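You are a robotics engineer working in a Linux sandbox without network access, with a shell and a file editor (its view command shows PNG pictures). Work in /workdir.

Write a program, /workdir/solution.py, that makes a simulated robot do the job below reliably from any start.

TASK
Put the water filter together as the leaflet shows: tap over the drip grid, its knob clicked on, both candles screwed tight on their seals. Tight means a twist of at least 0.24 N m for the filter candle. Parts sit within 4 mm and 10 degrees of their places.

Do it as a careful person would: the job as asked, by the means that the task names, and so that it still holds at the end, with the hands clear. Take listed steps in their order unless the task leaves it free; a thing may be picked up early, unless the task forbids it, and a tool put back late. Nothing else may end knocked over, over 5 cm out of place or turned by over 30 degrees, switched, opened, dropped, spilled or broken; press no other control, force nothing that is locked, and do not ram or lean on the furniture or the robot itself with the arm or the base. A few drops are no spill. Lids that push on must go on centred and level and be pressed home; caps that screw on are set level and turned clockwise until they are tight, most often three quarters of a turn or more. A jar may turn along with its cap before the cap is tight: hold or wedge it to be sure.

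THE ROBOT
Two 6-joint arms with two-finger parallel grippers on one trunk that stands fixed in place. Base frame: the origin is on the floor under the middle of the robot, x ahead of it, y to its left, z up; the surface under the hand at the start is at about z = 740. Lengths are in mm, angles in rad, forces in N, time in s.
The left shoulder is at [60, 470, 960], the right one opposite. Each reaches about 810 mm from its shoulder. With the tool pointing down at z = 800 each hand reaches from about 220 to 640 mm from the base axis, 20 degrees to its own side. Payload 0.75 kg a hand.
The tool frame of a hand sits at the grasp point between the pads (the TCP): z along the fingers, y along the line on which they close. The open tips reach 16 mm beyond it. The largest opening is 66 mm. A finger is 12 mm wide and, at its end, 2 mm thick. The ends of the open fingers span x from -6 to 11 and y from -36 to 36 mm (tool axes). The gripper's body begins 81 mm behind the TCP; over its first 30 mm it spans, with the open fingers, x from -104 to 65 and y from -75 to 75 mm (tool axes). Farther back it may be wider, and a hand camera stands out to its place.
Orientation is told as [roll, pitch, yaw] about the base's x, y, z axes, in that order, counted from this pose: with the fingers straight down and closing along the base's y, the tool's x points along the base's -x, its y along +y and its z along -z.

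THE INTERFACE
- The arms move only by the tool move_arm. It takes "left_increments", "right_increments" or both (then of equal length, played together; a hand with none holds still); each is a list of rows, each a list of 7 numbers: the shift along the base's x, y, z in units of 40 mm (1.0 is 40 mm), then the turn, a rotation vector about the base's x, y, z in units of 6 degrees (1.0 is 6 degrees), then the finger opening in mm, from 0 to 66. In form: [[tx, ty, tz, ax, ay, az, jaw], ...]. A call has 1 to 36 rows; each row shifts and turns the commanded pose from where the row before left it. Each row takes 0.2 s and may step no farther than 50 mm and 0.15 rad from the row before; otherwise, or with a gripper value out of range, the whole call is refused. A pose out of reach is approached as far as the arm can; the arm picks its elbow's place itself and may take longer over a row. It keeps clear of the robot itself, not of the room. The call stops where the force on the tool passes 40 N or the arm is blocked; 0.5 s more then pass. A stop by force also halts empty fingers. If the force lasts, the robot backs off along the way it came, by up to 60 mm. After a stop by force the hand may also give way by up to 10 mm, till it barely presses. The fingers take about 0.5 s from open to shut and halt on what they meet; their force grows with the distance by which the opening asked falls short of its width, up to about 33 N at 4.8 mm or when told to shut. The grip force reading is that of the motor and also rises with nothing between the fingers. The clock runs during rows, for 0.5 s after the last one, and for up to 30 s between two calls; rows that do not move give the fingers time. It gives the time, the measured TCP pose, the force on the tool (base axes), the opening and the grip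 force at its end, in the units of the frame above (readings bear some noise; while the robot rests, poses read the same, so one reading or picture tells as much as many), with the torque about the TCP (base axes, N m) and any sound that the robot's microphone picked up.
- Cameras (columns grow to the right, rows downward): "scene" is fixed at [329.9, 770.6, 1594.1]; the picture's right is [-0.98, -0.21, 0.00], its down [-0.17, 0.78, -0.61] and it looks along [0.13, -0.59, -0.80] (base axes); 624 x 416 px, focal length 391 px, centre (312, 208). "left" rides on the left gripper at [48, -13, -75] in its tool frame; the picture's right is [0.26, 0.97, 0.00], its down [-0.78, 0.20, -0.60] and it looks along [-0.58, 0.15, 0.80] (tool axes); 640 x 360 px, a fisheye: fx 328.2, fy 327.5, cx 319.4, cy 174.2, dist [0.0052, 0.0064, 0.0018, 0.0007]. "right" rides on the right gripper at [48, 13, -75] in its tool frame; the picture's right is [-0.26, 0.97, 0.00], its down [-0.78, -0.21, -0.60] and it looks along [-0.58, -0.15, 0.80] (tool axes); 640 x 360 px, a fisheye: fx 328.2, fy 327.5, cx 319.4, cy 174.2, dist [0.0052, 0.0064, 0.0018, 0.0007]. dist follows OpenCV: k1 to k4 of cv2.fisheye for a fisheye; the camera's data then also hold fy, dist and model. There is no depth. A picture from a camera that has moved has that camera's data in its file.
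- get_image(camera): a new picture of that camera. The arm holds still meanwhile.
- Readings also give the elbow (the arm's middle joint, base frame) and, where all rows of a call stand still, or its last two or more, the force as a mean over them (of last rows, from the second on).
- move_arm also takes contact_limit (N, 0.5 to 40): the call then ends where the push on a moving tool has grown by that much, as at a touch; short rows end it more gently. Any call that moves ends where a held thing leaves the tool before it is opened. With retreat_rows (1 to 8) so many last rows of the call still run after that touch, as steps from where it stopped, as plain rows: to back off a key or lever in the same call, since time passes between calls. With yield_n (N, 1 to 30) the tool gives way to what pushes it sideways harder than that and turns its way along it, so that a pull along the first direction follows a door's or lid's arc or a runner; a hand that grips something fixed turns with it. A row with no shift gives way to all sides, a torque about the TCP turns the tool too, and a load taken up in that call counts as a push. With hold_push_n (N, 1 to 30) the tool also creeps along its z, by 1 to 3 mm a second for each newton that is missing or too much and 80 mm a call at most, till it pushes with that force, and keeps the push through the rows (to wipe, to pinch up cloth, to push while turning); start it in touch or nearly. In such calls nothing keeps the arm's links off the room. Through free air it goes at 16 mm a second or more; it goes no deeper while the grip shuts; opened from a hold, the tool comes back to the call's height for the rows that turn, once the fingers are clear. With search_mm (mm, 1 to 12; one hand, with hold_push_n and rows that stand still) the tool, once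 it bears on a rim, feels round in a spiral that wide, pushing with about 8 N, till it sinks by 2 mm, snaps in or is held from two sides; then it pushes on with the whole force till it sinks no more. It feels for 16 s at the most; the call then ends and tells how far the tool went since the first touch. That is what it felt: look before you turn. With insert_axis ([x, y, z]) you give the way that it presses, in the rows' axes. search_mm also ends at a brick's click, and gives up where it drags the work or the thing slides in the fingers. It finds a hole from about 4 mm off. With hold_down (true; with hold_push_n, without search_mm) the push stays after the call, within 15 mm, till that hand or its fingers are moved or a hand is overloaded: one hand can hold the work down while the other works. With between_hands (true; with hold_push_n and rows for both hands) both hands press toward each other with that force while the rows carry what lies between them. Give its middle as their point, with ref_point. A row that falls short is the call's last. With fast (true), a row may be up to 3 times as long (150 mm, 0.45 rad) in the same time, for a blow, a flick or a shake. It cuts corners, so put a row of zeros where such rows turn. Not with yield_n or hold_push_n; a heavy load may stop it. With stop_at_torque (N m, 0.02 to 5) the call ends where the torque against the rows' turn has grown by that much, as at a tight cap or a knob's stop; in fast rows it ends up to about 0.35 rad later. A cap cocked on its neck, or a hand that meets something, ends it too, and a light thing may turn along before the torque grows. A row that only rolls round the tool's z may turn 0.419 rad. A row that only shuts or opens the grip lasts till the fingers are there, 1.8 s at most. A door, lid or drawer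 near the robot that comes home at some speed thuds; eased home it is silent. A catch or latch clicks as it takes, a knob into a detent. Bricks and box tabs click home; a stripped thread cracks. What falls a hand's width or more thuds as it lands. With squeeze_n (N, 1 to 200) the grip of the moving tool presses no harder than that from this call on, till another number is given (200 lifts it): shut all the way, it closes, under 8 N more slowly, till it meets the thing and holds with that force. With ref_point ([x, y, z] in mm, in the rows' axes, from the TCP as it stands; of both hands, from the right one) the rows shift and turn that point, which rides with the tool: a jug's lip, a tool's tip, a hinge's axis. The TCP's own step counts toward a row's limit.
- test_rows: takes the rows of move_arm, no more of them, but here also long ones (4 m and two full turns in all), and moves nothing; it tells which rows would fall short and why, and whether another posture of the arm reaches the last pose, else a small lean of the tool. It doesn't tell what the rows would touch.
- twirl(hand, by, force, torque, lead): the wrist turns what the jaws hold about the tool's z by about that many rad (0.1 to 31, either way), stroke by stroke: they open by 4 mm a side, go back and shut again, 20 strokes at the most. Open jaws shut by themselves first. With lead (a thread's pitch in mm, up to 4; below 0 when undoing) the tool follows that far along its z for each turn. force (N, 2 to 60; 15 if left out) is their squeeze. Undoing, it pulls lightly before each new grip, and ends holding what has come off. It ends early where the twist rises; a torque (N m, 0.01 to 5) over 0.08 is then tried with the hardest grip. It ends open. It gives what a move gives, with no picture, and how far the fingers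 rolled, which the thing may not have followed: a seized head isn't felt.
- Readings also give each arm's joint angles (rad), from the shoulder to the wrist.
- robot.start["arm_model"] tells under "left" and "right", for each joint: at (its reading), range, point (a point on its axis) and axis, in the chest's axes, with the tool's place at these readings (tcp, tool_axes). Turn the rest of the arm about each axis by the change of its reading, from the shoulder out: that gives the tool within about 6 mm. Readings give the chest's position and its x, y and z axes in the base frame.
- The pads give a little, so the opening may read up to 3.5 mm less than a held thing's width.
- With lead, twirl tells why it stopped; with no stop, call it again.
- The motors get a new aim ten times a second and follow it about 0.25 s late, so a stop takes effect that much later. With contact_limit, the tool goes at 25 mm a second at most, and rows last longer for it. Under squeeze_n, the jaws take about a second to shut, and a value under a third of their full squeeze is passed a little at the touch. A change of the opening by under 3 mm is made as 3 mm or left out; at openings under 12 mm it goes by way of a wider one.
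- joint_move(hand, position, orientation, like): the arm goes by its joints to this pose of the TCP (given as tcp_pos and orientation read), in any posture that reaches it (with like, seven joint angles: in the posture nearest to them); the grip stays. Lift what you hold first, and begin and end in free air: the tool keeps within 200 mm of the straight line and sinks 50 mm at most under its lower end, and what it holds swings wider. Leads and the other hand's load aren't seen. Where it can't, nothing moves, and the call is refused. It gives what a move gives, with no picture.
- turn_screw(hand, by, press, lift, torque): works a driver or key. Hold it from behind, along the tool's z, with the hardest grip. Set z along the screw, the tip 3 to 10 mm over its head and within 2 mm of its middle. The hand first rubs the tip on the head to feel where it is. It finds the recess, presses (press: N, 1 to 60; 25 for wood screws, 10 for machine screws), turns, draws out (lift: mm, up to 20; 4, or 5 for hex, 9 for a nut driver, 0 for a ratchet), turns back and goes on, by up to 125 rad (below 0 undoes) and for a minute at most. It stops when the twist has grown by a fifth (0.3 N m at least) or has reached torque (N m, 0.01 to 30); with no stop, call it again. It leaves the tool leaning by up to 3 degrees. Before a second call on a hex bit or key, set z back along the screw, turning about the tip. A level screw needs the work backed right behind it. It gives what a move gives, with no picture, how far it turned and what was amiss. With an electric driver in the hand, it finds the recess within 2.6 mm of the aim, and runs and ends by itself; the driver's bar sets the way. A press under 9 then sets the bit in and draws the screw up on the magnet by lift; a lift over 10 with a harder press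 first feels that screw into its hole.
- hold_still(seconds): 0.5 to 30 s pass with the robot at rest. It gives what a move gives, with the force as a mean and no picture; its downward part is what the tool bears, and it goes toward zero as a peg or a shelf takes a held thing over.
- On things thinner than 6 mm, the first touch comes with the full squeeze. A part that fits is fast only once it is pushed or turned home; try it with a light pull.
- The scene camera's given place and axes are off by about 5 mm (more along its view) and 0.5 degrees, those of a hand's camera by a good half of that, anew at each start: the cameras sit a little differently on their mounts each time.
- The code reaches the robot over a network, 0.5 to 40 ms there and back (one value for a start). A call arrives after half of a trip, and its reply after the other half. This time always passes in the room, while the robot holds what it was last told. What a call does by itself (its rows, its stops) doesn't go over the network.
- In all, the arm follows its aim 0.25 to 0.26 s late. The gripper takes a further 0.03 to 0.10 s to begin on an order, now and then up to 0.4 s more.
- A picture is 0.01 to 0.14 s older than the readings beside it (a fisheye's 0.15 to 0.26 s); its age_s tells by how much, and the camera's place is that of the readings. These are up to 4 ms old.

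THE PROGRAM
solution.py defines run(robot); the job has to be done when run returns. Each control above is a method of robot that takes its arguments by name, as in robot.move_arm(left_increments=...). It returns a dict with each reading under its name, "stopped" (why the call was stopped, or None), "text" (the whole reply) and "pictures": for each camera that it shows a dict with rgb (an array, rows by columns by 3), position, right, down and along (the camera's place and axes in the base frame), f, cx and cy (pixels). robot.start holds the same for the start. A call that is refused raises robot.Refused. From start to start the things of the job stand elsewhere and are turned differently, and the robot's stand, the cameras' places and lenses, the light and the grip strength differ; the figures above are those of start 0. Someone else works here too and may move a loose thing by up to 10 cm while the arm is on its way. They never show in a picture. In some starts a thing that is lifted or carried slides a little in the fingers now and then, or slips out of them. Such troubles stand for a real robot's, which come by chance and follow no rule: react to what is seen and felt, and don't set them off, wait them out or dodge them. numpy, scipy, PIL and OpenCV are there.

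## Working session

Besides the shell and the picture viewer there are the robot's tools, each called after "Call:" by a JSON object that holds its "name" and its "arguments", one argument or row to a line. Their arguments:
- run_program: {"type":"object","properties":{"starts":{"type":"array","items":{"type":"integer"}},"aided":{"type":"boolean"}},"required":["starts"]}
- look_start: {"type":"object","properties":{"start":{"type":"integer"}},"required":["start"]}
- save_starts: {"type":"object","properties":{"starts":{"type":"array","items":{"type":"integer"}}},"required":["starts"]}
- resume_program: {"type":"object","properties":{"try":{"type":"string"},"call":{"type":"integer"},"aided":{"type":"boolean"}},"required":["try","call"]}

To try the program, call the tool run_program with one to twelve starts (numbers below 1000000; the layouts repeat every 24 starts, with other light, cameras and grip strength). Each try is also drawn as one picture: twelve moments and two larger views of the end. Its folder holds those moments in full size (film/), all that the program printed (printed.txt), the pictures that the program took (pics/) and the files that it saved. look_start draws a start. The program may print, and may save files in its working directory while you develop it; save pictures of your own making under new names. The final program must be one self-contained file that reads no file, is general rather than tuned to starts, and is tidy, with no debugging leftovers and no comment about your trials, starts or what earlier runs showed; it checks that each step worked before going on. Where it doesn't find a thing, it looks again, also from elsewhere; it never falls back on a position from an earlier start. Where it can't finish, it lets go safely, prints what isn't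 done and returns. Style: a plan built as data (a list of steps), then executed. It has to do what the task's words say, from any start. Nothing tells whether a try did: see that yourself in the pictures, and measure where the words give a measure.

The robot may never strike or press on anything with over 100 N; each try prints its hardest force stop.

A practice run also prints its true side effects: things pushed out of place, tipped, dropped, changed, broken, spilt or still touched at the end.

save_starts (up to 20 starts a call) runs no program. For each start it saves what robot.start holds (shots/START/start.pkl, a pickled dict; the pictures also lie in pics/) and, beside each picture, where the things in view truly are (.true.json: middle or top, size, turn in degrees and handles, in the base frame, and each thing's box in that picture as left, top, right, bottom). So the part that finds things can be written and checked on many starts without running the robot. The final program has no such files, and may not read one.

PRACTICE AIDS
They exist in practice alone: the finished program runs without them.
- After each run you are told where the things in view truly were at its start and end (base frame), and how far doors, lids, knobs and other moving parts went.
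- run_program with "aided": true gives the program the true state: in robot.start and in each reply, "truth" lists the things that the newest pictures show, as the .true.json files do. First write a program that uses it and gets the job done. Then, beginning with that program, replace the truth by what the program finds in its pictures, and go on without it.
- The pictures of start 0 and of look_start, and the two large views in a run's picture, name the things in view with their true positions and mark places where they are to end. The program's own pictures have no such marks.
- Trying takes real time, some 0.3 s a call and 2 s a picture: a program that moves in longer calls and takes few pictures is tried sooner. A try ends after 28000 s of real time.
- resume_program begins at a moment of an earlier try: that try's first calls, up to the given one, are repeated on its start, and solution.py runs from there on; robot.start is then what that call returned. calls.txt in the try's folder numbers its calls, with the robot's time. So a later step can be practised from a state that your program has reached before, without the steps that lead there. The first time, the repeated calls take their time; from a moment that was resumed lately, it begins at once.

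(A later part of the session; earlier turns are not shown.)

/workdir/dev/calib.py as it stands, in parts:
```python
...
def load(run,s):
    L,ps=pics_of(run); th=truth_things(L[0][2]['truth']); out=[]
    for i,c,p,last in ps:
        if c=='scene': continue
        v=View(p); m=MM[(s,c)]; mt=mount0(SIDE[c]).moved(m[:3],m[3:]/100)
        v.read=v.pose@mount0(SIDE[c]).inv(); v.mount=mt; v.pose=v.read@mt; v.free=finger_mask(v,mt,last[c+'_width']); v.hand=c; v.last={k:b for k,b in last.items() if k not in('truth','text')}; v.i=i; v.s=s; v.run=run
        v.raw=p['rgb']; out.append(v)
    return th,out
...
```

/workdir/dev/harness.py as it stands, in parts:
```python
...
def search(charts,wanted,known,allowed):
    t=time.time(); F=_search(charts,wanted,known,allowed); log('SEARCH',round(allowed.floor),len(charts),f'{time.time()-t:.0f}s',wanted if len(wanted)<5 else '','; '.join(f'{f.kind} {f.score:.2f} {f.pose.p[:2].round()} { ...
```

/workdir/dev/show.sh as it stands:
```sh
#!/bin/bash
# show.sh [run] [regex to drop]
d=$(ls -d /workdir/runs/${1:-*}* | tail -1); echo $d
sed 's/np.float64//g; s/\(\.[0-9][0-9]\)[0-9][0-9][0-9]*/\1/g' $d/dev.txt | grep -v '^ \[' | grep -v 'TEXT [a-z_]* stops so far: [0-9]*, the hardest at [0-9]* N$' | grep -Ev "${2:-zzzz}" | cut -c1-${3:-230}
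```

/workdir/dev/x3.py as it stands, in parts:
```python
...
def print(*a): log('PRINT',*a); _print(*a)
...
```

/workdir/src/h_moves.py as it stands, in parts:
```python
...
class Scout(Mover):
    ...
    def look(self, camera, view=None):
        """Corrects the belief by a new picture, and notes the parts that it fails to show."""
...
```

View /workdir/runs/030_start206/film.png

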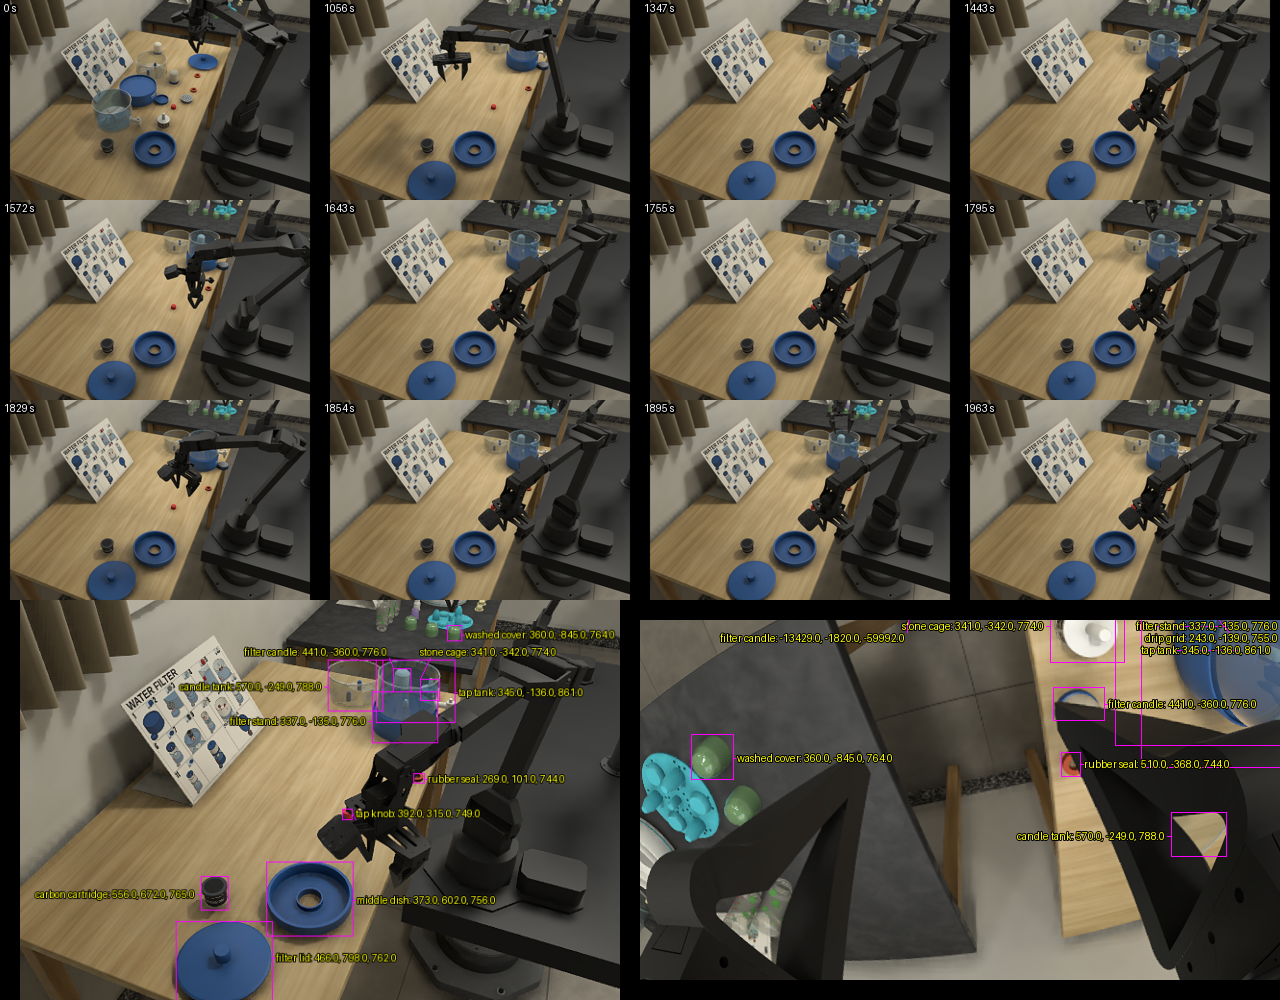

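```bash
cd /workdir && dev/show.sh 030_start206 zzzz 330 | sed -n '142,156p;196,216p;264,280p'; python3 - <<'EOF'
import pickle,glob
for n in range(30,75):
    d=pickle.load(open(f'/workdir/runs/030_start206/snap/{n}.pkl','rb'))
    print(n,d['camera'][0],[(t['name'][7:],t['centre'],t['tilt']) for t in d['truth'] if t['name'] in('filter candle','filter lid')])
EOF
```

```text
 546 #131 PICK candle 2 Grasp(hand='right', bearing=5.49, side=1, lean=0.52)
 552 #132   mv r 21 [ 666 -158  852] err [-0.1  0.9  1.1] [ 0  2 -7  3  6  2] F [-13  -6  -2] w 65.6  
 556 #133   look36 right [-0.9  0.8 -2. ] [-2.  4.  2.] candle 2:45/0.68 m0.4 e0.7,-0.2,-0.1; stand:14/0.81 m0.0 e2.2,-0.1,0.4 y-0.4
 557 #134   mv r 4 [ 669 -157  833] err [-0.9 -0.3  0.2] [ 0 -3  4  0  3 -1] F [-18  -7  -2] w 65.6  
 558 #135   mv r 5 [ 668 -157  806] err [ 0.7 -0.9 -1.2] [ 0  2 -1 -8 -3  5] F [16  7  0] w 65.6  
 559 #136   mv r 1 [ 668 -157  806] err [0.1 1.3 0.4] [ 0  3 -5  7  2 -6] F [18  8  0] w 65.6  
 562 #138   mv r 4 [ 669 -157  830] err [ 0.8  0.1 -2. ] [ 0  4  0  0 -7  0] F [11  5 -2] w 48.6  
 566 #139   look37 right [-0.5  0.3 -0.3] [-0.  1.  1.] candle 2*:91/0.51 m0.7 e-0.2,-0.5,0.2; candle tank:53/0.36 m0.1 e1.7,-0.3,0.0; stand:6/0.68 m0.0 e2.2,-0.1,0.4 y-0.4
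 566 #139 SET_DOWN candle 2 [ 282 -284  740]
 581 #141   mv r 36 [ 281 -288  821] err [-0.1 -0.7 -1.3] [  3   3  -1 -10  -3  13] F [ 2  0 -5] w 48.6  
 583 #142   mv r 4 [ 280 -288  802] err [ 2.7  3.1 10.2] [ -2 -32  -1  10  16  -8] F [-4 -6 32] w 49.3 push 
 587 #144   mv r 6 [ 284 -284  859] err [0.9 0.6 0.6] [ 2 -4  1  2 -7  2] F [ 1  1 -1] w 58.2  
 591 #145   look38 right [ 1.7 -1.  -0.3] [-3.  1. -1.] lid:185/0.07 m1.3 e5.1,69.9,0.0; candle 2:39/0.28 m14.8 e-5.4,4.3,-7.0 t0.0/21; stand:15/0.77 m0.6 e2.6,0.3,0.4 y-0.3
 592 #145   look39 right [-0.  -0.1 -0.2] [-0. -0. -1.] lid:184/0.06 m0.0 e5.1,69.9,0.0; candle 2:39/0.46 m1.0 e-5.1,5.3,-6.9 t0.0/21; stand:15/0.79 m0.0 e2.6,0.3,0.4 y-0.3
 611 #146   mv r 15 [ 328 -470 1011] err [-0.8  0.6  0.9] [ 1 -8  4  2 -3  2] F [-4  1 -4] w 58.2  
 736 #189 PICK lid Grasp(hand='left', bearing=3.66, side=1, lean=0.52)
 741 #191   mv l 34 [ 362 -151  828] err [ 0.7 -0.2  2.8] [-1 -2 -5  3  5 -3] F [-5 11 -2] w 46.1  
 744 #192   look49 left [ 0.7 -0.3  1. ] [-3. -2.  0.] lid:134/0.07 m0.1 e5.4,69.8,-0.0; candle 2:94/0.06 m0.1 e-4.7,5.1,-6.9 t0.0/21; candle 1:41/0.42 m0.8 e5.4,-0.3,0.0
 745 #192   look50 left [ 0.1 -0.1 -0.1] [ 0. -0. -0.] lid:134/0.07 m0.0 e5.4,69.8,-0.0; candle 2:94/0.07 m0.0 e-4.7,5.1,-6.9 t0.0/21
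 745 #192 PRINT Trouble in 'draw the stand within reach of both hands': the lid is not where it was
 745 #192 EMPTY_HANDS
 749 #196   mv l 9 [ 360 -143  901] err [ 0.4  1.  -6.7] [-1 10  0 -2  1 -2] F [ 12 -25   2] w 56.0  
 753 #198   mv l 34 [ 198  697 1009] err [-0.4 -1.7  0. ] [ 2 -9  8  0 -4  0] F [-5 -3 -3] w 56.0  
 757 #200   look51 s [-0.2 -0.4  0.5] [ 1. -0. -0.] stand:79/0.58 m0.0 e2.6,0.1,0.4 y-0.4; grid:5/0.76 m0.0 e2.0,-0.1,-0.2
 757 #200 SEEK ['candle 2', 'lid']
 757 #200    TRUE filter lid [363.0, -216.0, 762.0] 97.0 0 [740.0, 785.0]
 757 #200    TRUE filter candle [441.0, -360.0, 776.0] 84.0 0 [740.0, 812.0]
 757 #200    TRUE filter candle [276.0, -285.0, 783.0] 136.0 21 [738.0, 828.0]
 760 #201   mv r 11 [ 162 -345  990] err [-0.5  0.1  0.7] [ 5 -4  0 -2  0  6] F [-1 -2 -1] w 65.9  
 762 #202   look52 right [ 0.3 -0.4  0.2] [ 0. -1. -2.] stand:52/0.59/a13 m0.0 e2.6,0.1,0.4 y-0.4; grid:15/0.75 m0.0 e2.0,-0.1,-0.2
 765 #203   look53 s [-0.1 -0.1  0.1] [ 0. -0. -0.] stand:79/0.58 m0.0 e2.6,0.1,0.4 y-0.4; grid:5/0.76 m0.0 e2.0,-0.1,-0.3
 769 #203 SEARCH 0 2 3s ['candle', 'lid'] lid 0.65 [ 366. -215.] -0.00
 771 #204   mv r 10 [ 258 -209  989] err [-0.7  0.4  0.3] [ 0  1 -3  4  5  1] F [-1  0 -2] w 65.9  
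 775 #205   look54 right [ 0.4 -0.2  0.3] [ 1. -2.  0.] lid:136/0.75 m0.7 e2.9,0.6,-0.0; stand:127/0.65/a22 m0.1 e2.6,0.2,0.4 y-0.4; candle 1:60/0.59 m0.4 e4.4,-0.2,0.0; grid:19/0.72 m0.0 e2.0,-0.0,-0.3
 778 #206   look55 s [-0.1 -0.   0.1] [ 0. -0. -0.] stand:79/0.58 m0.0 e2.6,0.2,0.4 y-0.4; grid:5/0.75 m0.0 e2.0,-0.0,-0.3
 780 #206 SEARCH 0 4 2s ['candle'] 
 956 #247 SEARCH 0 7 4s ['candle'] 
 960 #248   mv r 14 [ 261 -426  990] err [-1.3 -0.9  0.3] [-1 -7  4 -2  1 -3] F [1 1 1] w 65.9  
 963 #249   look78 right [ 0.2 -0.5 -0.3] [-3.  1. -0.] stand:62/0.59/a11 m0.0 e2.5,0.1,0.4 y-0.4; grid:14/0.70 m0.0 e1.8,-0.0,-0.4
 967 #250   look79 s [-0.  0.  0.] [ 0. -0. -0.] stand:81/0.58 m0.0 e2.5,0.1,0.4 y-0.4; grid:5/0.76 m0.0 e1.8,-0.0,-0.4
 971 #250 SEARCH 0 7 4s ['candle'] candle 0.48 [ 287. -276.] -0.00
 979 #250 PICK lid Grasp(hand='right', bearing=5.49, side=1, lean=0)
 983 #251   mv r 13 [ 364 -210  825] err [-1.4  0.7 -0.9] [ 5  3 -1 -4  3  7] F [ 3  1 -1] w 45.1  
 986 #252   look80 right [ 0.3  0.4 -0.4] [ 1. -1.  1.] lid:125/0.67 m0.5 e3.1,0.2,-0.1
 987 #253   mv r 4 [ 363 -212  804] err [ 0.6  0.  -1.1] [-1  4 -2  0 -1  1] F [4 4 1] w 45.1  
 988 #254   mv r 5 [ 363 -212  778] err [-1.2 -1.4  0.1] [ 0 -4  7 -1 -1  4] F [-4 -3  0] w 45.1  
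 989 #255   mv r 1 [ 364 -211  779] err [ 0.8  0.5 -0. ] [-1  1 -1  1 -3  1] F [ 1  1 -1] w 45.1  
 991 #257    TEXT move_arm heard: crash
 991 #257   mv r 4 [ 365 -211  802] err [-0.1 -0.1 -2.7] [ 0  6  1  0 -6  0] F [ 6  5 -3] w 29.8  
 994 #258   look81 right [ 0.1  0.  -0.2] [-0. -0.  1.] lid*:101/0.69 m0.4 e3.7,-0.5,-0.5
 994 #258 SET_DOWN lid [362  -9 740]
 999 #259   mv r 28 [360  -3 796] err [ 0.1 -0.5  2.5] [ 0 -9  9 -1 -4 -1] F [-4 -7 -2] w 29.8  
1001 #260   mv r 5 [360  -3 778] err [1.4 2.  0.2] [ -2   5 -10   4   0  -1] F [-2 -1  4] w 29.8 push 
30 left [('lid', [356.0, -221.0, 762.0], 0), ('candle', [466.0, 105.0, 776.0], 0), ('candle', [671.0, -157.0, 776.0], 0)]
31 left [('lid', [356.0, -221.0, 762.0], 0), ('candle', [466.0, 104.0, 795.0], 0), ('candle', [671.0, -157.0, 776.0], 0)]
32 left [('lid', [356.0, -221.0, 762.0], 0), ('candle', [282.0, -1.0, 776.0], 0), ('candle', [671.0, -157.0, 776.0], 0)]
33 right [('lid', [356.0, -221.0, 762.0], 0), ('candle', [282.0, -1.0, 776.0], 0), ('candle', [671.0, -157.0, 776.0], 0)]
34 right [('lid', [356.0, -221.0, 762.0], 0), ('candle', [281.0, -3.0, 798.0], 0), ('candle', [671.0, -157.0, 776.0], 0)]
35 right [('lid', [356.0, -221.0, 762.0], 0), ('candle', [445.0, -360.0, 776.0], 0), ('candle', [671.0, -157.0, 776.0], 0)]
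36 right [('lid', [356.0, -221.0, 762.0], 0), ('candle', [445.0, -360.0, 776.0], 0), ('candle', [671.0, -157.0, 776.0], 0)]
37 right [('lid', [356.0, -221.0, 762.0], 0), ('candle', [445.0, -360.0, 776.0], 0), ('candle', [672.0, -157.0, 797.0], 0)]
38 right [('lid', [363.0, -216.0, 762.0], 0), ('candle', [445.0, -360.0, 776.0], 0), ('candle', [276.0, -285.0, 783.0], 21)]
39 right [('lid', [363.0, -216.0, 762.0], 0), ('candle', [445.0, -360.0, 776.0], 0), ('candle', [276.0, -285.0, 783.0], 21)]
40 left [('lid', [363.0, -216.0, 762.0], 0), ('candle', [445.0, -360.0, 776.0], 0), ('candle', [276.0, -285.0, 783.0], 21)]
41 left [('lid', [363.0, -216.0, 762.0], 0), ('candle', [445.0, -360.0, 776.0], 0), ('candle', [276.0, -285.0, 783.0], 21)]
42 left [('lid', [363.0, -216.0, 762.0], 0), ('candle', [445.0, -360.0, 776.0], 0), ('candle', [276.0, -285.0, 783.0], 21)]
43 left [('lid', [363.0, -216.0, 762.0], 0), ('candle', [445.0, -360.0, 776.0], 0), ('candle', [276.0, -285.0, 783.0], 21)]
44 left [('lid', [363.0, -216.0, 762.0], 0), ('candle', [445.0, -360.0, 776.0], 0), ('candle', [276.0, -285.0, 783.0], 21)]
45 left [('lid', [363.0, -216.0, 762.0], 0), ('candle', [445.0, -360.0, 776.0], 0), ('candle', [276.0, -285.0, 783.0], 21)]
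46 right [('lid', [363.0, -216.0, 762.0], 0), ('candle', [445.0, -360.0, 776.0], 0), ('candle', [276.0, -285.0, 783.0], 21)]
47 right [('lid', [363.0, -216.0, 762.0], 0), ('candle', [445.0, -360.0, 776.0], 0), ('candle', [276.0, -285.0, 783.0], 21)]
48 right [('lid', [363.0, -216.0, 762.0], 0), ('candle', [441.0, -360.0, 776.0], 0), ('candle', [276.0, -285.0, 783.0], 21)]
49 left [('lid', [363.0, -216.0, 762.0], 0), ('candle', [441.0, -360.0, 776.0], 0), ('candle', [276.0, -285.0, 783.0], 21)]
50 left [('lid', [363.0, -216.0, 762.0], 0), ('candle', [441.0, -360.0, 776.0], 0), ('candle', [276.0, -285.0, 783.0], 21)]
51 s [('lid', [363.0, -216.0, 762.0], 0), ('candle', [441.0, -360.0, 776.0], 0), ('candle', [276.0, -285.0, 783.0], 21)]
52 right [('lid', [363.0, -216.0, 762.0], 0), ('candle', [441.0, -360.0, 776.0], 0), ('candle', [276.0, -285.0, 783.0], 21)]
53 s [('lid', [363.0, -216.0, 762.0], 0), ('candle', [441.0, -360.0, 776.0], 0), ('candle', [276.0, -285.0, 783.0], 21)]
54 right [('lid', [363.0, -216.0, 762.0], 0), ('candle', [441.0, -360.0, 776.0], 0), ('candle', [276.0, -285.0, 783.0], 21)]
55 s [('lid', [363.0, -216.0, 762.0], 0), ('candle', [441.0, -360.0, 776.0], 0), ('candle', [276.0, -285.0, 783.0], 21)]
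56 left [('lid', [363.0, -216.0, 762.0], 0), ('candle', [441.0, -360.0, 776.0], 0), ('candle', [276.0, -285.0, 783.0], 21)]
57 s [('lid', [363.0, -216.0, 762.0], 0), ('candle', [441.0, -360.0, 776.0], 0), ('candle', [276.0, -285.0, 783.0], 21)]
58 left [('lid', [363.0, -216.0, 762.0], 0), ('candle', [441.0, -360.0, 776.0], 0), ('candle', [276.0, -285.0, 783.0], 21)]
59 s [('lid', [363.0, -216.0, 762.0], 0), ('candle', [441.0, -360.0, 776.0], 0), ('candle', [276.0, -285.0, 783.0], 21)]
60 left [('lid', [363.0, -216.0, 762.0], 0), ('candle', [441.0, -360.0, 776.0], 0), ('candle', [276.0, -285.0, 783.0], 21)]
61 s [('lid', [363.0, -216.0, 762.0], 0), ('candle', [441.0, -360.0, 776.0], 0), ('candle', [276.0, -285.0, 783.0], 21)]
62 right [('lid', [363.0, -216.0, 762.0], 0), ('candle', [441.0, -360.0, 776.0], 0), ('candle', [276.0, -285.0, 783.0], 21)]
63 s [('lid', [363.0, -216.0, 762.0], 0), ('candle', [441.0, -360.0, 776.0], 0), ('candle', [276.0, -285.0, 783.0], 21)]
64 right [('lid', [363.0, -216.0, 762.0], 0), ('candle', [441.0, -360.0, 776.0], 0), ('candle', [276.0, -285.0, 783.0], 21)]
65 s [('lid', [363.0, -216.0, 762.0], 0), ('candle', [441.0, -360.0, 776.0], 0), ('candle', [276.0, -285.0, 783.0], 21)]
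66 right [('lid', [363.0, -216.0, 762.0], 0), ('candle', [441.0, -360.0, 776.0], 0), ('candle', [276.0, -285.0, 783.0], 21)]
67 s [('lid', [363.0, -216.0, 762.0], 0), ('candle', [441.0, -360.0, 776.0], 0), ('candle', [276.0, -285.0, 783.0], 21)]
68 left [('lid', [363.0, -216.0, 762.0], 0), ('candle', [441.0, -360.0, 776.0], 0), ('candle', [276.0, -285.0, 783.0], 21)]
69 s [('lid', [363.0, -216.0, 762.0], 0), ('candle', [441.0, -360.0, 776.0], 0), ('candle', [276.0, -285.0, 783.0], 21)]
70 left [('lid', [363.0, -216.0, 762.0], 0), ('candle', [441.0, -360.0, 776.0], 0), ('candle', [276.0, -285.0, 783.0], 21)]
71 s [('lid', [363.0, -216.0, 762.0], 0), ('candle', [441.0, -360.0, 776.0], 0), ('candle', [276.0, -285.0, 783.0], 21)]
72 left [('lid', [363.0, -216.0, 762.0], 0), ('candle', [441.0, -360.0, 776.0], 0), ('candle', [276.0, -285.0, 783.0], 21)]
73 s [('lid', [363.0, -216.0, 762.0], 0), ('candle', [441.0, -360.0, 776.0], 0), ('candle', [276.0, -285.0, 783.0], 21)]
74 right [('lid', [363.0, -216.0, 762.0], 0), ('candle', [441.0, -360.0, 776.0], 0), ('candle', [276.0, -285.0, 783.0], 21)]
```

```bash
cd /workdir && python3 - <<'EOF'
import pickle,glob
for n in range(9,31):
    d=pickle.load(open(f'/workdir/runs/030_start206/snap/{n}.pkl','rb'))
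    print(n,d['camera'][0],[(t['name'][7:],t['centre'],t['tilt']) for t in d['truth'] if t['name'] in('filter lid',)])
EOF
dev/show.sh 030_start206 zzzz 900 | sed -n '56,141p' | grep -v "  mv" | sed 's/; \(stand\|grid\|seal\|knob\|tap\)[^;]*//g' | cut -c1-260
```

```text
9 right [('lid', [366.0, -146.0, 762.0], 0)]
10 s [('lid', [366.0, -146.0, 762.0], 0)]
11 s [('lid', [366.0, -146.0, 762.0], 0)]
12 left [('lid', [366.0, -146.0, 762.0], 0)]
13 left [('lid', [366.0, -146.0, 762.0], 0)]
14 left [('lid', [366.0, -146.0, 762.0], 0)]
15 left [('lid', [366.0, -146.0, 762.0], 0)]
16 left [('lid', [366.0, -146.0, 762.0], 0)]
17 s [('lid', [366.0, -146.0, 762.0], 0)]
18 left [('lid', [366.0, -146.0, 762.0], 0)]
19 left [('lid', [366.0, -146.0, 762.0], 0)]
20 left [('lid', [356.0, -221.0, 762.0], 0)]
21 right [('lid', [356.0, -221.0, 762.0], 0)]
22 right [('lid', [356.0, -221.0, 762.0], 0)]
23 right [('lid', [356.0, -221.0, 762.0], 0)]
24 left [('lid', [356.0, -221.0, 762.0], 0)]
25 left [('lid', [356.0, -221.0, 762.0], 0)]
26 left [('lid', [356.0, -221.0, 762.0], 0)]
27 right [('lid', [356.0, -221.0, 762.0], 0)]
28 right [('lid', [356.0, -221.0, 762.0], 0)]
29 right [('lid', [356.0, -221.0, 762.0], 0)]
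30 left [('lid', [356.0, -221.0, 762.0], 0)]
 287 #40 STEP 2 draw the stand within reach of both hands clock 
 291 #41   look17 s [ 0.1 -0.  -0.1] [ 0. -0. -0.] stand:63/0.59/a12 m0.2 e1.6,-0.3,0.2 y-0.5
 299 #41 PICK candle tank Grasp(hand='left', bearing=3.40, side=1, lean=0.52)
 306 #43   look18 left [-0.2 -0.2  0.5] [-4.  0.  0.] candle tank:197/0.65/a32 m0.6 e1.7,-0.2,0.0
 317 #50   look19 left [-0.1  0.3  0. ] [-1. -0. -1.] lid:163/0.56 m0.4 e0.1,-1.0,-0.0; candle tank*:137/0.50/a27 m1.9 e1.7,-0.0,0.5
 317 #50 SET_DOWN candle tank [541 -25 740]
 327 #55   look20 left [0.9 0.3 0.4] [-0. -2.  1.] candle tank:192/0.71/a36 m1.0 e1.6,-1.1,0.0; lid:126/0.07 m0.1 e10.2,74.0,-0.0
 338 #57 PICK candle tank Grasp(hand='right', bearing=2.87, side=-1, lean=0.26)
 343 #59   look21 right [-0.6  3.  -1.5] [-1.  3. -2.] candle tank:178/0.65/a38 m0.5 e1.2,-0.8,0.0; candle 1:67/0.74 m0.7 e1.3,-0.2,-0.1
 352 #65   look22 right [-0.2  0.2  0.1] [0. 0. 0.] candle tank*:145/0.67/a65 m3.8 e1.3,-0.1,-0.8 t1.0/1
 352 #65 SET_DOWN candle tank [ 571 -250  740]
 367 #70   look23 right [-0.7 -0.3 -0.7] [-4.  3.  3.] candle tank:176/0.67/a42 m1.6 e0.9,0.1,-0.0; lid:130/0.06 m0.2 e10.3,74.4,0.0
 379 #72 PICK cage Grasp(hand='left', bearing=4.45, side=1, lean=0)
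 383 #74   look24 left [-1.2 -0.6 -0.6] [-1.  3. -2.] cage:140/0.71 m0.6 e2.2,-0.3,0.0
 393 #80   look25 left [-0.1 -0.6  0.3] [-1. -1. -1.] cage*:118/0.72 m0.6 e2.3,-0.4,-0.5
 393 #80 SET_DOWN cage [283   2 740]
 407 #85   look26 left [-0.  0.  0.] [ 1. -2.  0.] cage:141/0.74 m1.5 e1.3,0.3,0.1; lid:59/0.01 m0.1 e10.3,74.4,0.0
 417 #87 PICK cage Grasp(hand='right', bearing=5.49, side=1, lean=0)
 423 #89   look27 right [-0.   1.8  1.1] [ 6. -1.  4.] cage:130/0.71 m0.5 e0.8,0.5,0.0; lid:118/0.05 m0.4 e10.3,74.8,0.0
 434 #96   look28 right [-0.5  0.6  0.8] [ 3. -1.  2.] cage*:110/0.72 m1.3 e1.4,0.6,-0.8; lid:109/0.06 m0.0 e10.4,74.9,0.0
 434 #96 SET_DOWN cage [ 343 -343  740]
 448 #101   look29 right [-0.3  0.3 -0.1] [-1.  2.  4.] cage:132/0.68 m2.1 e0.2,0.2,-0.0; candle tank:55/0.65/a17 m0.5 e1.5,-0.3,-0.0; lid:30/0.03 m0.3 e10.6,74.9,0.0; candle 2:17/0.29 m0.4 e0.9,-0.5,-0.1
 460 #103 PICK candle 1 Grasp(hand='left', bearing=3.66, side=1, lean=0)
 468 #105   look30 left [-0.4 -0.4 -0.6] [-1. -1.  0.] candle 1:117/0.69 m0.6 e1.0,-0.4,0.0; lid:28/0.01 m0.0 e10.6,74.9,0.0
 478 #110   look31 left [-0.4 -0.  -0.1] [0. 1. 0.] candle 1*:145/0.74 m1.4 e0.7,0.5,1.1; lid:22/0.08 m0.0 e10.6,74.8,0.0
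 478 #110 SET_DOWN candle 1 [282   1 740]
 492 #115   look32 left [ 0.1  0.1 -0.2] [ 0. -1. -1.] lid:162/0.06 m0.1 e10.5,74.8,0.0; candle 1:118/0.67 m0.9 e1.5,0.1,0.1
 505 #117 PICK candle 1 Grasp(hand='right', bearing=5.49, side=1, lean=0)
 513 #119   look33 right [-0.1  0.7  0.2] [ 2. -0.  1.] lid:122/0.06 m0.1 e10.6,74.9,0.0
 522 #125   look34 right [-0.4  0.5  0.9] [ 2. -1.  2.] candle 1*:140/0.73 m1.2 e1.5,1.1,0.6; lid:103/0.07 m0.0 e10.5,75.0,0.0
 522 #125 SET_DOWN candle 1 [ 447 -359  740]
 540 #131   look35 right [-0.2  0.5 -1.2] [-2.  1.  3.] candle 1:109/0.74 m2.4 e0.0,-0.1,0.1; lid:41/0.09 m0.3 e10.8,74.9,0.0
```

```bash
cd /workdir && cat > dev/dbt.py <<'EOF'
import re,glob,sys,numpy as np
T,F=[],[]
for run in sys.argv[1:]:
  for d in sorted(glob.glob(f'/workdir/runs/{run}*')):
    for l in open(d+'/dev.txt'):
        m=re.search(r'look(\d+) (\w+) \[.*?\] \[.*?\] (.*)',l)
        if not m: continue
        for it in m[3].split('; '):
            x=re.match(r'([a-z 12]+?)(\*?):(\d+)/([\d.]+)\S* m[\d.]+ e([-\d.]+),([-\d.]+),([-\d.]+)',it)
            if not x or x[2]: continue
            n,ma,e=int(x[3]),float(x[4]),np.array([float(x[i]) for i in (5,6,7)])
            if n>15 and np.linalg.norm(e)>22: T.append((ma,n,x[1],d[-12:],m[1],m[2]))
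            elif n>20 and ma<0.2 and np.linalg.norm(e)<14: F.append((ma,n,x[1],d[-12:],m[1],m[2],'*' in l))
print('false',len(F))
for f in sorted(F): print(f)
print('true',len(T),np.percentile([t[0] for t in T],[10,50,75,90,97]))
for t in sorted(T)[-22:]: print(t)
EOF
python3 dev/dbt.py 024 025 030; for d in runs/024* runs/025* runs/030*; do grep -A3 SET_DOWN $d/dev.txt | grep "push" | sed 's/.*err \[\(.*\)\] \[.*F \(\[.*\]\) w.*/\1 \2/' ; done | awk '{print $3}' | sort -n | awk '{a[NR]=$1} END{print NR,a[1],a[int(NR*.1)],a[int(NR*.5)],a[int(NR*.9)],a[NR-5],a[NR-4],a[NR-3],a[NR-2],a[NR-1],a[NR]}'
```

```text
false 154
(0.01, 39, 'lid', '025_start122', '111', 'right', False)
(0.01, 40, 'lid', '025_start122', '109', 'right', False)
(0.01, 41, 'lid', '025_start113', '121', 'right', False)
(0.01, 41, 'lid', '025_start122', '110', 'right', False)
(0.01, 42, 'lid', '025_start113', '119', 'right', False)
(0.02, 28, 'candle 2', '/024_start16', '113', 'right', False)
(0.02, 38, 'lid', '/024_start15', '113', 'right', False)
(0.02, 39, 'lid', '/024_start15', '114', 'right', False)
(0.02, 40, 'lid', '025_start117', '112', 'right', False)
(0.03, 29, 'candle 2', '/024_start16', '112', 'right', False)
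(0.03, 39, 'lid', '/024_start15', '115', 'right', False)
(0.03, 41, 'lid', '025_start113', '120', 'right', False)
(0.03, 42, 'lid', '025_start117', '111', 'right', False)
(0.04, 50, 'lid', '025_start123', '113', 'right', False)
(0.04, 63, 'lid', '/024_start10', '118', 'right', False)
(0.04, 115, 'candle 1', '025_start113', '119', 'right', False)
(0.05, 123, 'candle 1', '025_start117', '112', 'right', False)
(0.05, 133, 'candle 1', '/024_start11', '110', 'right', False)
(0.05, 138, 'candle 1', '025_start113', '121', 'right', False)
(0.06, 27, 'candle 2', '/024_start16', '114', 'right', False)
(0.06, 28, 'candle 1', '025_start119', '9', 'left', False)
(0.06, 94, 'candle 2', '030_start206', '49', 'left', False)
(0.06, 122, 'candle 1', '025_start117', '111', 'right', False)
(0.07, 26, 'seal 2', '/024_start12', '46', 'left', True)
(0.07, 46, 'lid', '025_start122', '97', 'right', False)
(0.07, 51, 'lid', '025_start123', '114', 'right', False)
(0.07, 94, 'candle 2', '030_start206', '50', 'left', False)
(0.07, 112, 'candle 1', '/024_start12', '110', 'right', False)
(0.07, 120, 'candle 1', '/024_start16', '126', 'right', False)
(0.08, 38, 'lid', '025_start113', '108', 'right', False)
(0.08, 42, 'candle 2', '025_start119', '9', 'left', False)
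(0.08, 52, 'lid', '025_start123', '115', 'right', False)
(0.08, 54, 'lid', '/024_start16', '128', 'right', False)
(0.08, 111, 'candle 1', '025_start123', '113', 'right', False)
(0.08, 130, 'candle 1', '/024_start11', '111', 'right', False)
(0.09, 38, 'candle tank', '/024_start13', '44', 'left', True)
(0.09, 54, 'lid', '025_start120', '99', 'right', False)
(0.09, 59, 'lid', '025_start120', '111', 'right', False)
(0.09, 62, 'lid', '/024_start10', '119', 'right', False)
(0.09, 155, 'stand', '/024_start18', '51', 'left', True)
(0.1, 24, 'candle tank', '030_start209', '50', 'left', True)
(0.1, 35, 'seal 2', '025_start117', '99', 'right', False)
(0.1, 42, 'lid', '/024_start11', '98', 'right', False)
(0.1, 45, 'lid', '025_start122', '99', 'right', False)
(0.1, 51, 'lid', '/024_start10', '105', 'right', False)
(0.1, 63, 'lid', '/024_start10', '117', 'right', False)
(0.11, 21, 'tap tank', '030_start206', '22', 'right', True)
(0.11, 42, 'lid', '025_start117', '113', 'right', False)
(0.11, 43, 'lid', '/024_start15', '100', 'right', False)
(0.11, 45, 'lid', '025_start117', '101', 'right', False)
(0.11, 46, 'lid', '025_start119', '111', 'right', False)
(0.11, 49, 'lid', '025_start120', '100', 'right', False)
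(0.11, 51, 'lid', '025_start120', '98', 'right', False)
(0.11, 57, 'lid', '025_start127', '113', 'right', False)
(0.11, 111, 'candle 1', '025_start123', '114', 'right', False)
(0.12, 21, 'stand', '025_start124', '88', 'right', False)
(0.12, 25, 'seal 2', '025_start127', '101', 'right', False)
(0.12, 39, 'lid', '025_start113', '109', 'right', False)
(0.12, 47, 'lid', '/024_start16', '112', 'right', False)
(0.12, 47, 'lid', '025_start116', '113', 'right', False)
(0.12, 51, 'lid', '/024_start11', '112', 'right', False)
(0.12, 52, 'lid', '/024_start18', '107', 'right', False)
(0.12, 60, 'lid', '025_start120', '112', 'right', False)
(0.12, 76, 'lid', '/024_start18', '122', 'right', False)
(0.12, 158, 'dish', '/024_start16', '80', 'left', True)
(0.13, 21, 'knob', '025_start127', '88', 'right', True)
(0.13, 21, 'tap tank', '030_start204', '47', 'left', False)
(0.13, 22, 'tap tank', '/024_start11', '47', 'left', False)
(0.13, 23, 'tap tank', '030_start204', '65', 'left', False)
(0.13, 34, 'seal 2', '025_start117', '100', 'right', False)
(0.13, 53, 'lid', '/024_start10', '104', 'right', False)
(0.13, 57, 'lid', '/024_start16', '126', 'right', False)
(0.13, 57, 'lid', '/024_start16', '127', 'right', False)
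(0.13, 58, 'lid', '025_start127', '112', 'right', False)
(0.13, 67, 'lid', '/024_start18', '123', 'right', False)
(0.13, 69, 'lid', '/024_start18', '121', 'right', False)
(0.13, 75, 'lid', '025_start121', '5', 'right', False)
(0.14, 22, 'tap tank', '025_start119', '50', 'left', False)
(0.14, 34, 'tap tank', '030_start204', '64', 'left', True)
(0.14, 45, 'lid', '025_start119', '110', 'right', False)
(0.14, 46, 'lid', '025_start117', '100', 'right', False)
(0.14, 47, 'lid', '/024_start18', '109', 'right', False)
(0.14, 48, 'lid', '025_start127', '101', 'right', False)
(0.14, 52, 'lid', '/024_start10', '103', 'right', False)
(0.14, 53, 'lid', '025_start124', '98', 'right', False)
(0.14, 58, 'lid', '/024_start13', '110', 'right', False)
(0.14, 62, 'lid', '025_start124', '111', 'right', False)
(0.14, 63, 'lid', '025_start119', '133', 'right', False)
(0.14, 67, 'lid', '025_start119', '131', 'right', False)
(0.14, 81, 'lid', '/024_start12', '111', 'right', False)
(0.14, 81, 'lid', '/024_start12', '112', 'right', False)
(0.14, 123, 'candle tank', '025_start113', '108', 'right', False)
(0.14, 132, 'stand', '025_start128', '43', 'left', True)
(0.15, 26, 'tap tank', '025_start116', '25', 'right', False)
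(0.15, 27, 'seal 1', '025_start124', '72', 'right', False)
(0.15, 45, 'lid', '/024_start15', '101', 'right', False)
(0.15, 45, 'lid', '025_start119', '112', 'right', False)
(0.15, 46, 'lid', '/024_start11', '99', 'right', False)
(0.15, 46, 'lid', '/024_start12', '96', 'right', False)
(0.15, 46, 'lid', '025_start123', '101', 'right', False)
(0.15, 47, 'lid', '/024_start12', '97', 'right', False)
(0.15, 52, 'lid', '025_start124', '99', 'right', False)
(0.15, 53, 'lid', '025_start124', '97', 'right', False)
(0.15, 59, 'lid', '025_start118', '108', 'right', False)
(0.15, 60, 'lid', '/024_start13', '108', 'right', False)
(0.15, 63, 'lid', '025_start124', '109', 'right', False)
(0.15, 85, 'candle 1', '030_start206', '48', 'right', False)
(0.15, 128, 'candle tank', '025_start122', '97', 'right', False)
(0.16, 26, 'lid', '025_start128', '102', 'right', False)
(0.16, 28, 'tap tank', '030_start204', '21', 'left', False)
(0.16, 32, 'lid', '025_start116', '79', 'right', True)
(0.16, 32, 'lid', '025_start121', '104', 'right', False)
(0.16, 33, 'lid', '025_start118', '98', 'right', False)
(0.16, 44, 'lid', '025_start123', '103', 'right', False)
(0.16, 46, 'lid', '/024_start16', '113', 'right', False)
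(0.16, 47, 'lid', '/024_start13', '95', 'right', False)
(0.16, 49, 'lid', '025_start117', '99', 'right', False)
(0.16, 54, 'candle tank', '030_start202', '50', 'left', True)
(0.16, 58, 'lid', '/024_start11', '111', 'right', False)
(0.16, 68, 'lid', '025_start120', '110', 'right', False)
(0.16, 80, 'lid', '/024_start12', '110', 'right', False)
(0.16, 80, 'tap tank', '/024_start12', '46', 'left', True)
(0.17, 22, 'tap tank', '030_start208', '44', 'left', False)
(0.17, 33, 'lid', '025_start121', '102', 'right', False)
(0.17, 37, 'lid', '025_start121', '115', 'right', False)
(0.17, 45, 'lid', '/024_start16', '114', 'right', False)
(0.17, 48, 'lid', '/024_start15', '99', 'right', False)
(0.17, 63, 'lid', '/024_start11', '110', 'right', False)
(0.18, 24, 'tap tank', '/024_start12', '30', 'left', False)
(0.18, 25, 'lid', '025_start128', '101', 'right', False)
(0.18, 27, 'knob', '/024_start15', '29', 'right', True)
(0.18, 48, 'lid', '/024_start13', '94', 'right', False)
(0.18, 48, 'lid', '/024_start13', '96', 'right', False)
(0.18, 54, 'candle tank', '/024_start10', '52', 'left', True)
(0.18, 57, 'lid', '025_start127', '111', 'right', False)
(0.18, 60, 'lid', '/024_start12', '46', 'left', True)
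(0.18, 90, 'lid', '030_start202', '7', 'right', False)
(0.18, 118, 'candle tank', '025_start122', '110', 'right', False)
(0.18, 120, 'candle tank', '025_start122', '109', 'right', False)
(0.19, 21, 'seal 2', '025_start120', '98', 'right', False)
(0.19, 21, 'tap tank', '/024_start12', '43', 'left', False)
(0.19, 23, 'tap tank', '025_start117', '46', 'left', False)
(0.19, 23, 'tap tank', '030_start200', '49', 'left', False)
(0.19, 28, 'tap tank', '030_start203', '49', 'left', False)
(0.19, 35, 'lid', '025_start118', '97', 'right', False)
(0.19, 36, 'lid', '025_start128', '114', 'right', False)
(0.19, 37, 'dish', '025_start117', '100', 'right', False)
(0.19, 39, 'lid', '/024_start11', '100', 'right', False)
(0.19, 41, 'lid', '/024_start12', '76', 'right', True)
(0.19, 54, 'lid', '025_start118', '110', 'right', False)
(0.19, 102, 'stand', '/024_start11', '44', 'left', True)
(0.19, 106, 'candle 1', '025_start122', '109', 'right', False)
(0.19, 134, 'candle 1', '/024_start11', '112', 'right', False)
(0.19, 144, 'stand', '025_start113', '45', 'left', True)
true 90 [0.01   0.06   0.1725 0.376  0.65  ]
(0.18, 38, 'cage', '030_start207', '12', 'left')
(0.18, 44, 'candle 2', '030_start206', '107', 'left')
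(0.2, 54, 'candle 2', '030_start206', '106', 'left')
(0.21, 21, 'candle 1', '030_start209', '93', 's')
(0.22, 46, 'cage', '/024_start11', '10', 'left')
(0.23, 32, 'candle 2', '030_start206', '108', 'left')
(0.23, 84, 'lid', '/024_start11', '4', 'left')
(0.24, 17, 'lid', '025_start128', '31', 'left')
(0.25, 18, 'seal 2', '025_start113', '30', 's')
(0.26, 75, 'lid', '025_start123', '4', 'left')
(0.32, 16, 'seal 1', '/024_start14', '70', 's')
(0.36, 83, 'lid', '/024_start11', '5', 'right')
(0.37, 65, 'lid', '025_start123', '5', 'right')
(0.43, 48, 'lid', '025_start123', '8', 's')
(0.49, 46, 'lid', '/024_start11', '8', 's')
(0.49, 104, 'lid', '025_start123', '2', 'left')
(0.52, 112, 'lid', '/024_start11', '2', 'left')
(0.6, 39, 'lid', '030_start203', '3', 's')
(0.65, 50, 'lid', '/024_start11', '3', 'left')
(0.65, 50, 'lid', '025_start123', '3', 'left')
(0.65, 92, 'stand', '030_start203', '3', 's')
(0.67, 18, 'cartridge', '025_start119', '9', 'left')
196 -2.3 -1.1 0.5 2.6 4.5 4.6 5.1 6.6 10.2 11.2
```

```bash
cd /workdir && for d in runs/024* runs/025* runs/030*; do grep -A3 SET_DOWN $d/dev.txt | awk -v d=$d '/SET_DOWN/{p=$4" "$5} /push/{s=$0; sub(/.*err \[/,"",s); split(s,a,/[] ]+/); z=(a[1]==""?a[4]:a[3]); if(z>3.2) print d,p,$0}'; done | cut -c1-170
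```

```text
runs/024_start14 candle 2  548 #138   mv r 4 [ 433 -337  800] err [1.1 0.3 5.1] [ -2 -11  -4   5  11   1] F [ 1  0 22] w 48.4 push 
runs/024_start15 candle 1  405 #97   mv r 5 [ 593 -429  802] err [ 0.7 -0.5  4.5] [  0 -11   4  -3  -2   0] F [-7 -1 12] w 48.3 push 
runs/025_start116 candle 2  525 #94   mv r 5 [ 561 -449  802] err [ 0.2 -0.4  3.7] [-1 -8  2 -1  2 -1] F [-10  -1  13] w 49.1 push 
runs/025_start118 cage [328  446 #68   mv l 5 [332   5 798] err [ 2.5 -2.8 11.2] [  0 -19  -3  -4   1   1] F [ 6 -9 19] w 13.3 push 
runs/025_start118 candle 2  545 #97   mv r 5 [ 601 -401  803] err [1.5 0.1 4. ] [ 1 -7  0 -2 -1  2] F [10  0 14] w 48.8 push 
runs/025_start120 candle 2  552 #106   mv r 5 [ 559 -449  802] err [ 0.2 -0.5  3.6] [ 0 -9  4 -2  0  0] F [-14  -1   8] w 49.1 push 
runs/025_start122 candle 2  533 #94   mv r 4 [ 358 -482  803] err [ 0.6 -1.1  6.6] [  0 -24   4  -8   7   5] F [-6 -4 28] w 48.4 push 
runs/025_start123 candle tank  390 #56   mv r 4 [ 591 -149  827] err [-0.1  0.5  4.6] [  0 -14  14   5 -11  -6] F [0 1 3] w 2.5 push 
runs/030_start206 candle 1  534 #128   mv r 4 [ 447 -357  802] err [ 0.6 -1.   3.3] [-2 -8  0 -3  4 -3] F [ 0 -2 15] w 48.6 push 
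runs/030_start206 candle 2  583 #142   mv r 4 [ 280 -288  802] err [ 2.7  3.1 10.2] [ -2 -32  -1  10  16  -8] F [-4 -6 32] w 49.3 push 
runs/030_start209 candle 2  396 #103   mv r 5 [ 586 -422  803] err [0.2 0.6 3.8] [ 1 -8  2  1  2  6] F [-8 -2 12] w 48.3 push 
```

```bash
cd /workdir && dev/show.sh 025_start118 zzzz 260 | grep -B12 -A8 "SET_DOWN cage" | head -40; dev/show.sh 025_start122 zzzz 260 | grep -B9 -A6 "SET_DOWN candle 2" | head -40
```

```text
 386 #53   mv r 7 [ 443 -350  797] err [-0.2  0.6  0.4] [ 2 -2  2  0 -3 -3] F [-2  0 -4] w 30.0  
 390 #54   mv r 4 [ 442 -350  779] err [ 0.2 -0.3  1.1] [-1 -4  2  0 -1  1] F [ 2  2 13] w 30.0 push 
 396 #56   mv r 7 [ 444 -351  826] err [-0.3 -0.1 -0.8] [ 0  3 -2  0  4  1] F [ 1  0 -2] w 35.9  
 398 #57   look18 right [ 0.1  0.  -0.3] [-0.  1.  0.] lid:124/0.65 m1.3 e-5.0,-1.9,-0.0
 407 #58   mv r 12 [ 334 -472 1009] err [ 0.9 -1.3  1.3] [-5 -2 -3  1 -2 -3] F [ 1 -1  0] w 35.9  
 410 #59 PICK cage Grasp(hand='left', bearing=4.18, side=1, lean=0)
 414 #60   mv l 19 [499 331 848] err [-0.7 -0.8  0.9] [ 1 -5  4  2 -3  0] F [-5  2 -2] w 32.0  
 416 #61   look19 left [-0.8 -0.9  0.3] [ 0. -1. -0.] cage:137/0.68 m0.8 e-0.2,-1.2,0.1; stand:97/0.61/a20 m0.1 e-1.4,-3.2,0.0 y-0.7; dish:96/0.55 m0.5 e0.1,-1.6,-0.0; cartridge:92/0.69 m0.6 e0.3,-2.4,-0.2; tap tank:48/0.32/a15 m0.4 e0.6,-3.2,0.0 y-0.2; grid:1
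 419 #62   mv l 4 [499 333 827] err [-0.9  1.  -0.1] [-2 -1  3  0  2  0] F [ 2 -1  0] w 32.0  
 421 #63   mv l 5 [499 333 798] err [-0.4 -0.2 -0.5] [1 1 0 0 0 3] F [-1  0 -1] w 32.0  
 426 #65   mv l 4 [499 333 821] err [ 0.3  0.7 -2. ] [ 0  7 -5 -3  3  1] F [-3  0 -5] w 13.3  
 431 #66   look20 left [-0.4  0.4  0.5] [ 0. -1.  0.] cage*:108/0.76 m1.4 e-0.3,-1.7,-1.0; stand:95/0.51/a26 m0.0 e-1.4,-3.2,0.0 y-0.6; grid:28/0.69 m0.2 e-2.4,-2.2,-0.3
 431 #66 SET_DOWN cage [328   2 740]
 441 #67   mv l 26 [332   5 816] err [0.8 0.1 1.8] [-1 -1 -5 -2  6  1] F [-6  9 -3] w 13.3  
 446 #68   mv l 5 [332   5 798] err [ 2.5 -2.8 11.2] [  0 -19  -3  -4   1   1] F [ 6 -9 19] w 13.3 push 
 450 #70   mv l 6 [335   2 855] err [-0.  -0.4 -2.3] [ 2  5 -2 -5 -2  4] F [  8 -11  -1] w 22.2  
 453 #71   look21 left [ 0.7 -0.2 -1.2] [2. 1. 1.] stand:220/0.66/a66 m0.5 e-1.2,-3.6,0.0 y-0.6; cage:131/0.74 m1.3 e-2.1,-1.4,0.1; candle 2:76/0.75 m0.6 e-3.6,-1.7,0.0; seal 1:75/0.79 m0.6 e-2.2,-1.7,0.0; grid:55/0.67 m0.6 e-2.3,-2.7,-0.4; seal 2:49/0.80 m1.1
 465 #72   mv l 28 [ 206  693 1009] err [-0.6  0.7  0.5] [-2 -3  1 -2 -3 -2] F [4 3 4] w 22.2  
 466 #73 PICK cage Grasp(hand='right', bearing=5.49, side=1, lean=0)
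 469 #74   mv r 19 [334   9 848] err [-0.2  1.7  3.1] [ 2 -3 -5 -2  2  5] F [-3 -6 -2] w 32.0  
 472 #75   look22 right [-0.1  0.4  2.2] [ 5. -1.  3.] cage:129/0.69 m0.8 e-2.3,-0.6,0.0; stand:121/0.71/a62 m0.1 e-1.1,-3.7,0.0 y-0.6; seal 2:70/0.77 m0.5 e-3.1,-2.0,-0.1; grid:53/0.82 m0.1 e-2.2,-2.8,-0.4
 474 #76   mv r 5 [333   8 824] err [ 0.2 -1.8 -0.9] [-2 -2  7 -1 -2 -1] F [-1 -3 -1] w 32.0  
 475 #77   mv r 1 [333  10 825] err [0.9 1.  0.6] [ 0  2 -5 -1  0 -4] F [-4 -8 -2] w 32.0  
 477 #78   mv r 1 [333   8 824] err [-0.8 -1.2 -3.1] [ 0  2  7  0 -5 -4] F [-3 -4 -3] w 32.0  
 480 #79   mv r 5 [332   8 796] err [1.5 1.6 1.5] [ 0  0 -5 -1 -3 -4] F [ 8 13  1] w 32.0  
 481 #80   mv r 1 [332   8 796] err [-0.1 -1.4 -0.3] [-1  0  1 -1  5  0] F [ -6 -10  -2] w 32.0  
 484 #82   mv r 4 [333   9 819] err [-0.2 -0.2 -2.8] [ 0  3  3 -1 -6 -2] F [ 6 12 -2] w 13.3  
 489 #83   look23 right [-0.4 -0.3  0.7] [1. 1. 2.] cage*:119/0.72 m1.6 e-2.1,-1.4,-1.0; stand:71/0.74/a46 m0.0 e-1.1,-3.7,0.0 y-0.6; grid:36/0.81 m0.1 e-2.3,-2.9,-0.5
 489 #83 SET_DOWN cage [ 553 -253  740]
 497 #84   mv r 33 [ 557 -249  814] err [ 0.7 -0.9  2.2] [-1  0 -9 -3 12 -2] F [-15  -7  -3] w 13.3  
 501 #85   mv r 5 [ 556 -249  796] err [1.7 0.4 2.8] [-1 -6  1  1 -6 -1] F [-14  -7   7] w 13.3 push 
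 505 #87   mv r 7 [ 559 -248  846] err [-0.9  0.4 -3.2] [ 1  2  7  2 -8  0] F [-6 -4 -3] w 22.2  
 508 #88   look24 right [-0.2 -0.2 -1. ] [-3.  3.  3.] cage:139/0.69 m3.1 e-4.7,-2.5,-0.0
 513 #88 PICK candle 2 Grasp(hand='right', bearing=5.23, side=1, lean=0)
 517 #89   mv r 10 [ 498 -105  852] err [-0.2  0.7  0.9] [ 1 -2  0  2 -1 -2] F [4 3 0] w 65.9  
 521 #90   look25 right [-0.3 -0.4 -0.7] [-1.  1.  0.] stand:159/0.64 m0.1 e-0.9,-3.4,0.0 y-0.5; candle 2:113/0.73 m0.4 e-3.2,-1.8,0.1
 523 #91   mv r 4 [ 497 -105  831] err [0.6 0.9 1.3] [ 0  0 -5  3  2 -1] F [-13 -12  -3] w 65.9  
 498 #84 SEARCH 0 2 1s ['candle'] candle 0.65 [ 356. -112.] -0.00
 501 #84 PICK candle 2 Grasp(hand='right', bearing=5.23, side=1, lean=0)
 505 #85   mv r 10 [ 357 -102  851] err [1.1 0.3 1. ] [-1 -1 -2 -1  0 -1] F [3 4 1] w 66.0  
 508 #86   look27 right [-0.7  1.1 -0.2] [ 2. -1.  1.] stand:139/0.71/a26 m0.1 e0.9,-3.8,0.2 y0.2; candle 2:108/0.72 m0.5 e0.9,-4.7,0.1; grid:25/0.75 m0.2 e0.2,-4.1,-0.2
 510 #87   mv r 4 [ 357 -104  831] err [-1.2 -1.  -0. ] [ 0 -2  4  0  1  1] F [ 0  0 -2] w 66.0  
 511 #88   mv r 1 [ 358 -103  831] err [-0.5  0.3 -0.8] [ 1  3 -3  2  3  0] F [ 0 -1 -2] w 66.0  
 513 #89   mv r 5 [ 357 -103  805] err [-0.1 -0.2  0.2] [-1 -1  0  3  1 -3] F [ 2  1 -1] w 66.0  
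 517 #91   mv r 4 [ 357 -103  828] err [ 0.4  0.7 -0.5] [ 0  4 -6  0  3 -1] F [ 7  7 -3] w 48.6  
 519 #92   look28 right [-0.   0.5  0.6] [ 2. -1. -0.] candle 2*:149/0.74 m1.6 e0.1,-4.7,1.3; stand:55/0.73/a12 m0.0 e1.0,-3.7,0.3 y0.2; grid:11/0.68 m0.1 e0.3,-4.1,-0.3
 519 #92 SET_DOWN candle 2 [ 360 -488  740]
 529 #93   mv r 31 [ 358 -483  822] err [ 1.4 -2.   0.3] [-6  3 -6 -2  3 -9] F [ 8 -1 -2] w 48.4  
 533 #94   mv r 4 [ 358 -482  803] err [ 0.6 -1.1  6.6] [  0 -24   4  -8   7   5] F [-6 -4 28] w 48.4 push 
 537 #96   mv r 6 [ 360 -485  856] err [-1.6  1.   0.2] [ 2 -7  8  3 -4 -3] F [3 0 1] w 58.4  
 540 #97   look29 right [-0.   0.3 -0.8] [-1. -1.  2.] candle 2:111/0.71 m4.2 e1.8,-5.4,0.1; lid:91/0.72 m0.6 e1.8,-4.9,-0.1; candle 1:56/0.78 m0.7 e1.8,-4.7,0.0
 542 #97 PICK seal 1 Grasp(hand='right', bearing=5.49, side=1, lean=0.13)
 547 #98   mv r 19 [375  19 790] err [-1.1  0.8  0.9] [ 2 -2  1  0  0  2] F [-1 -1  1] w 52.4  
```

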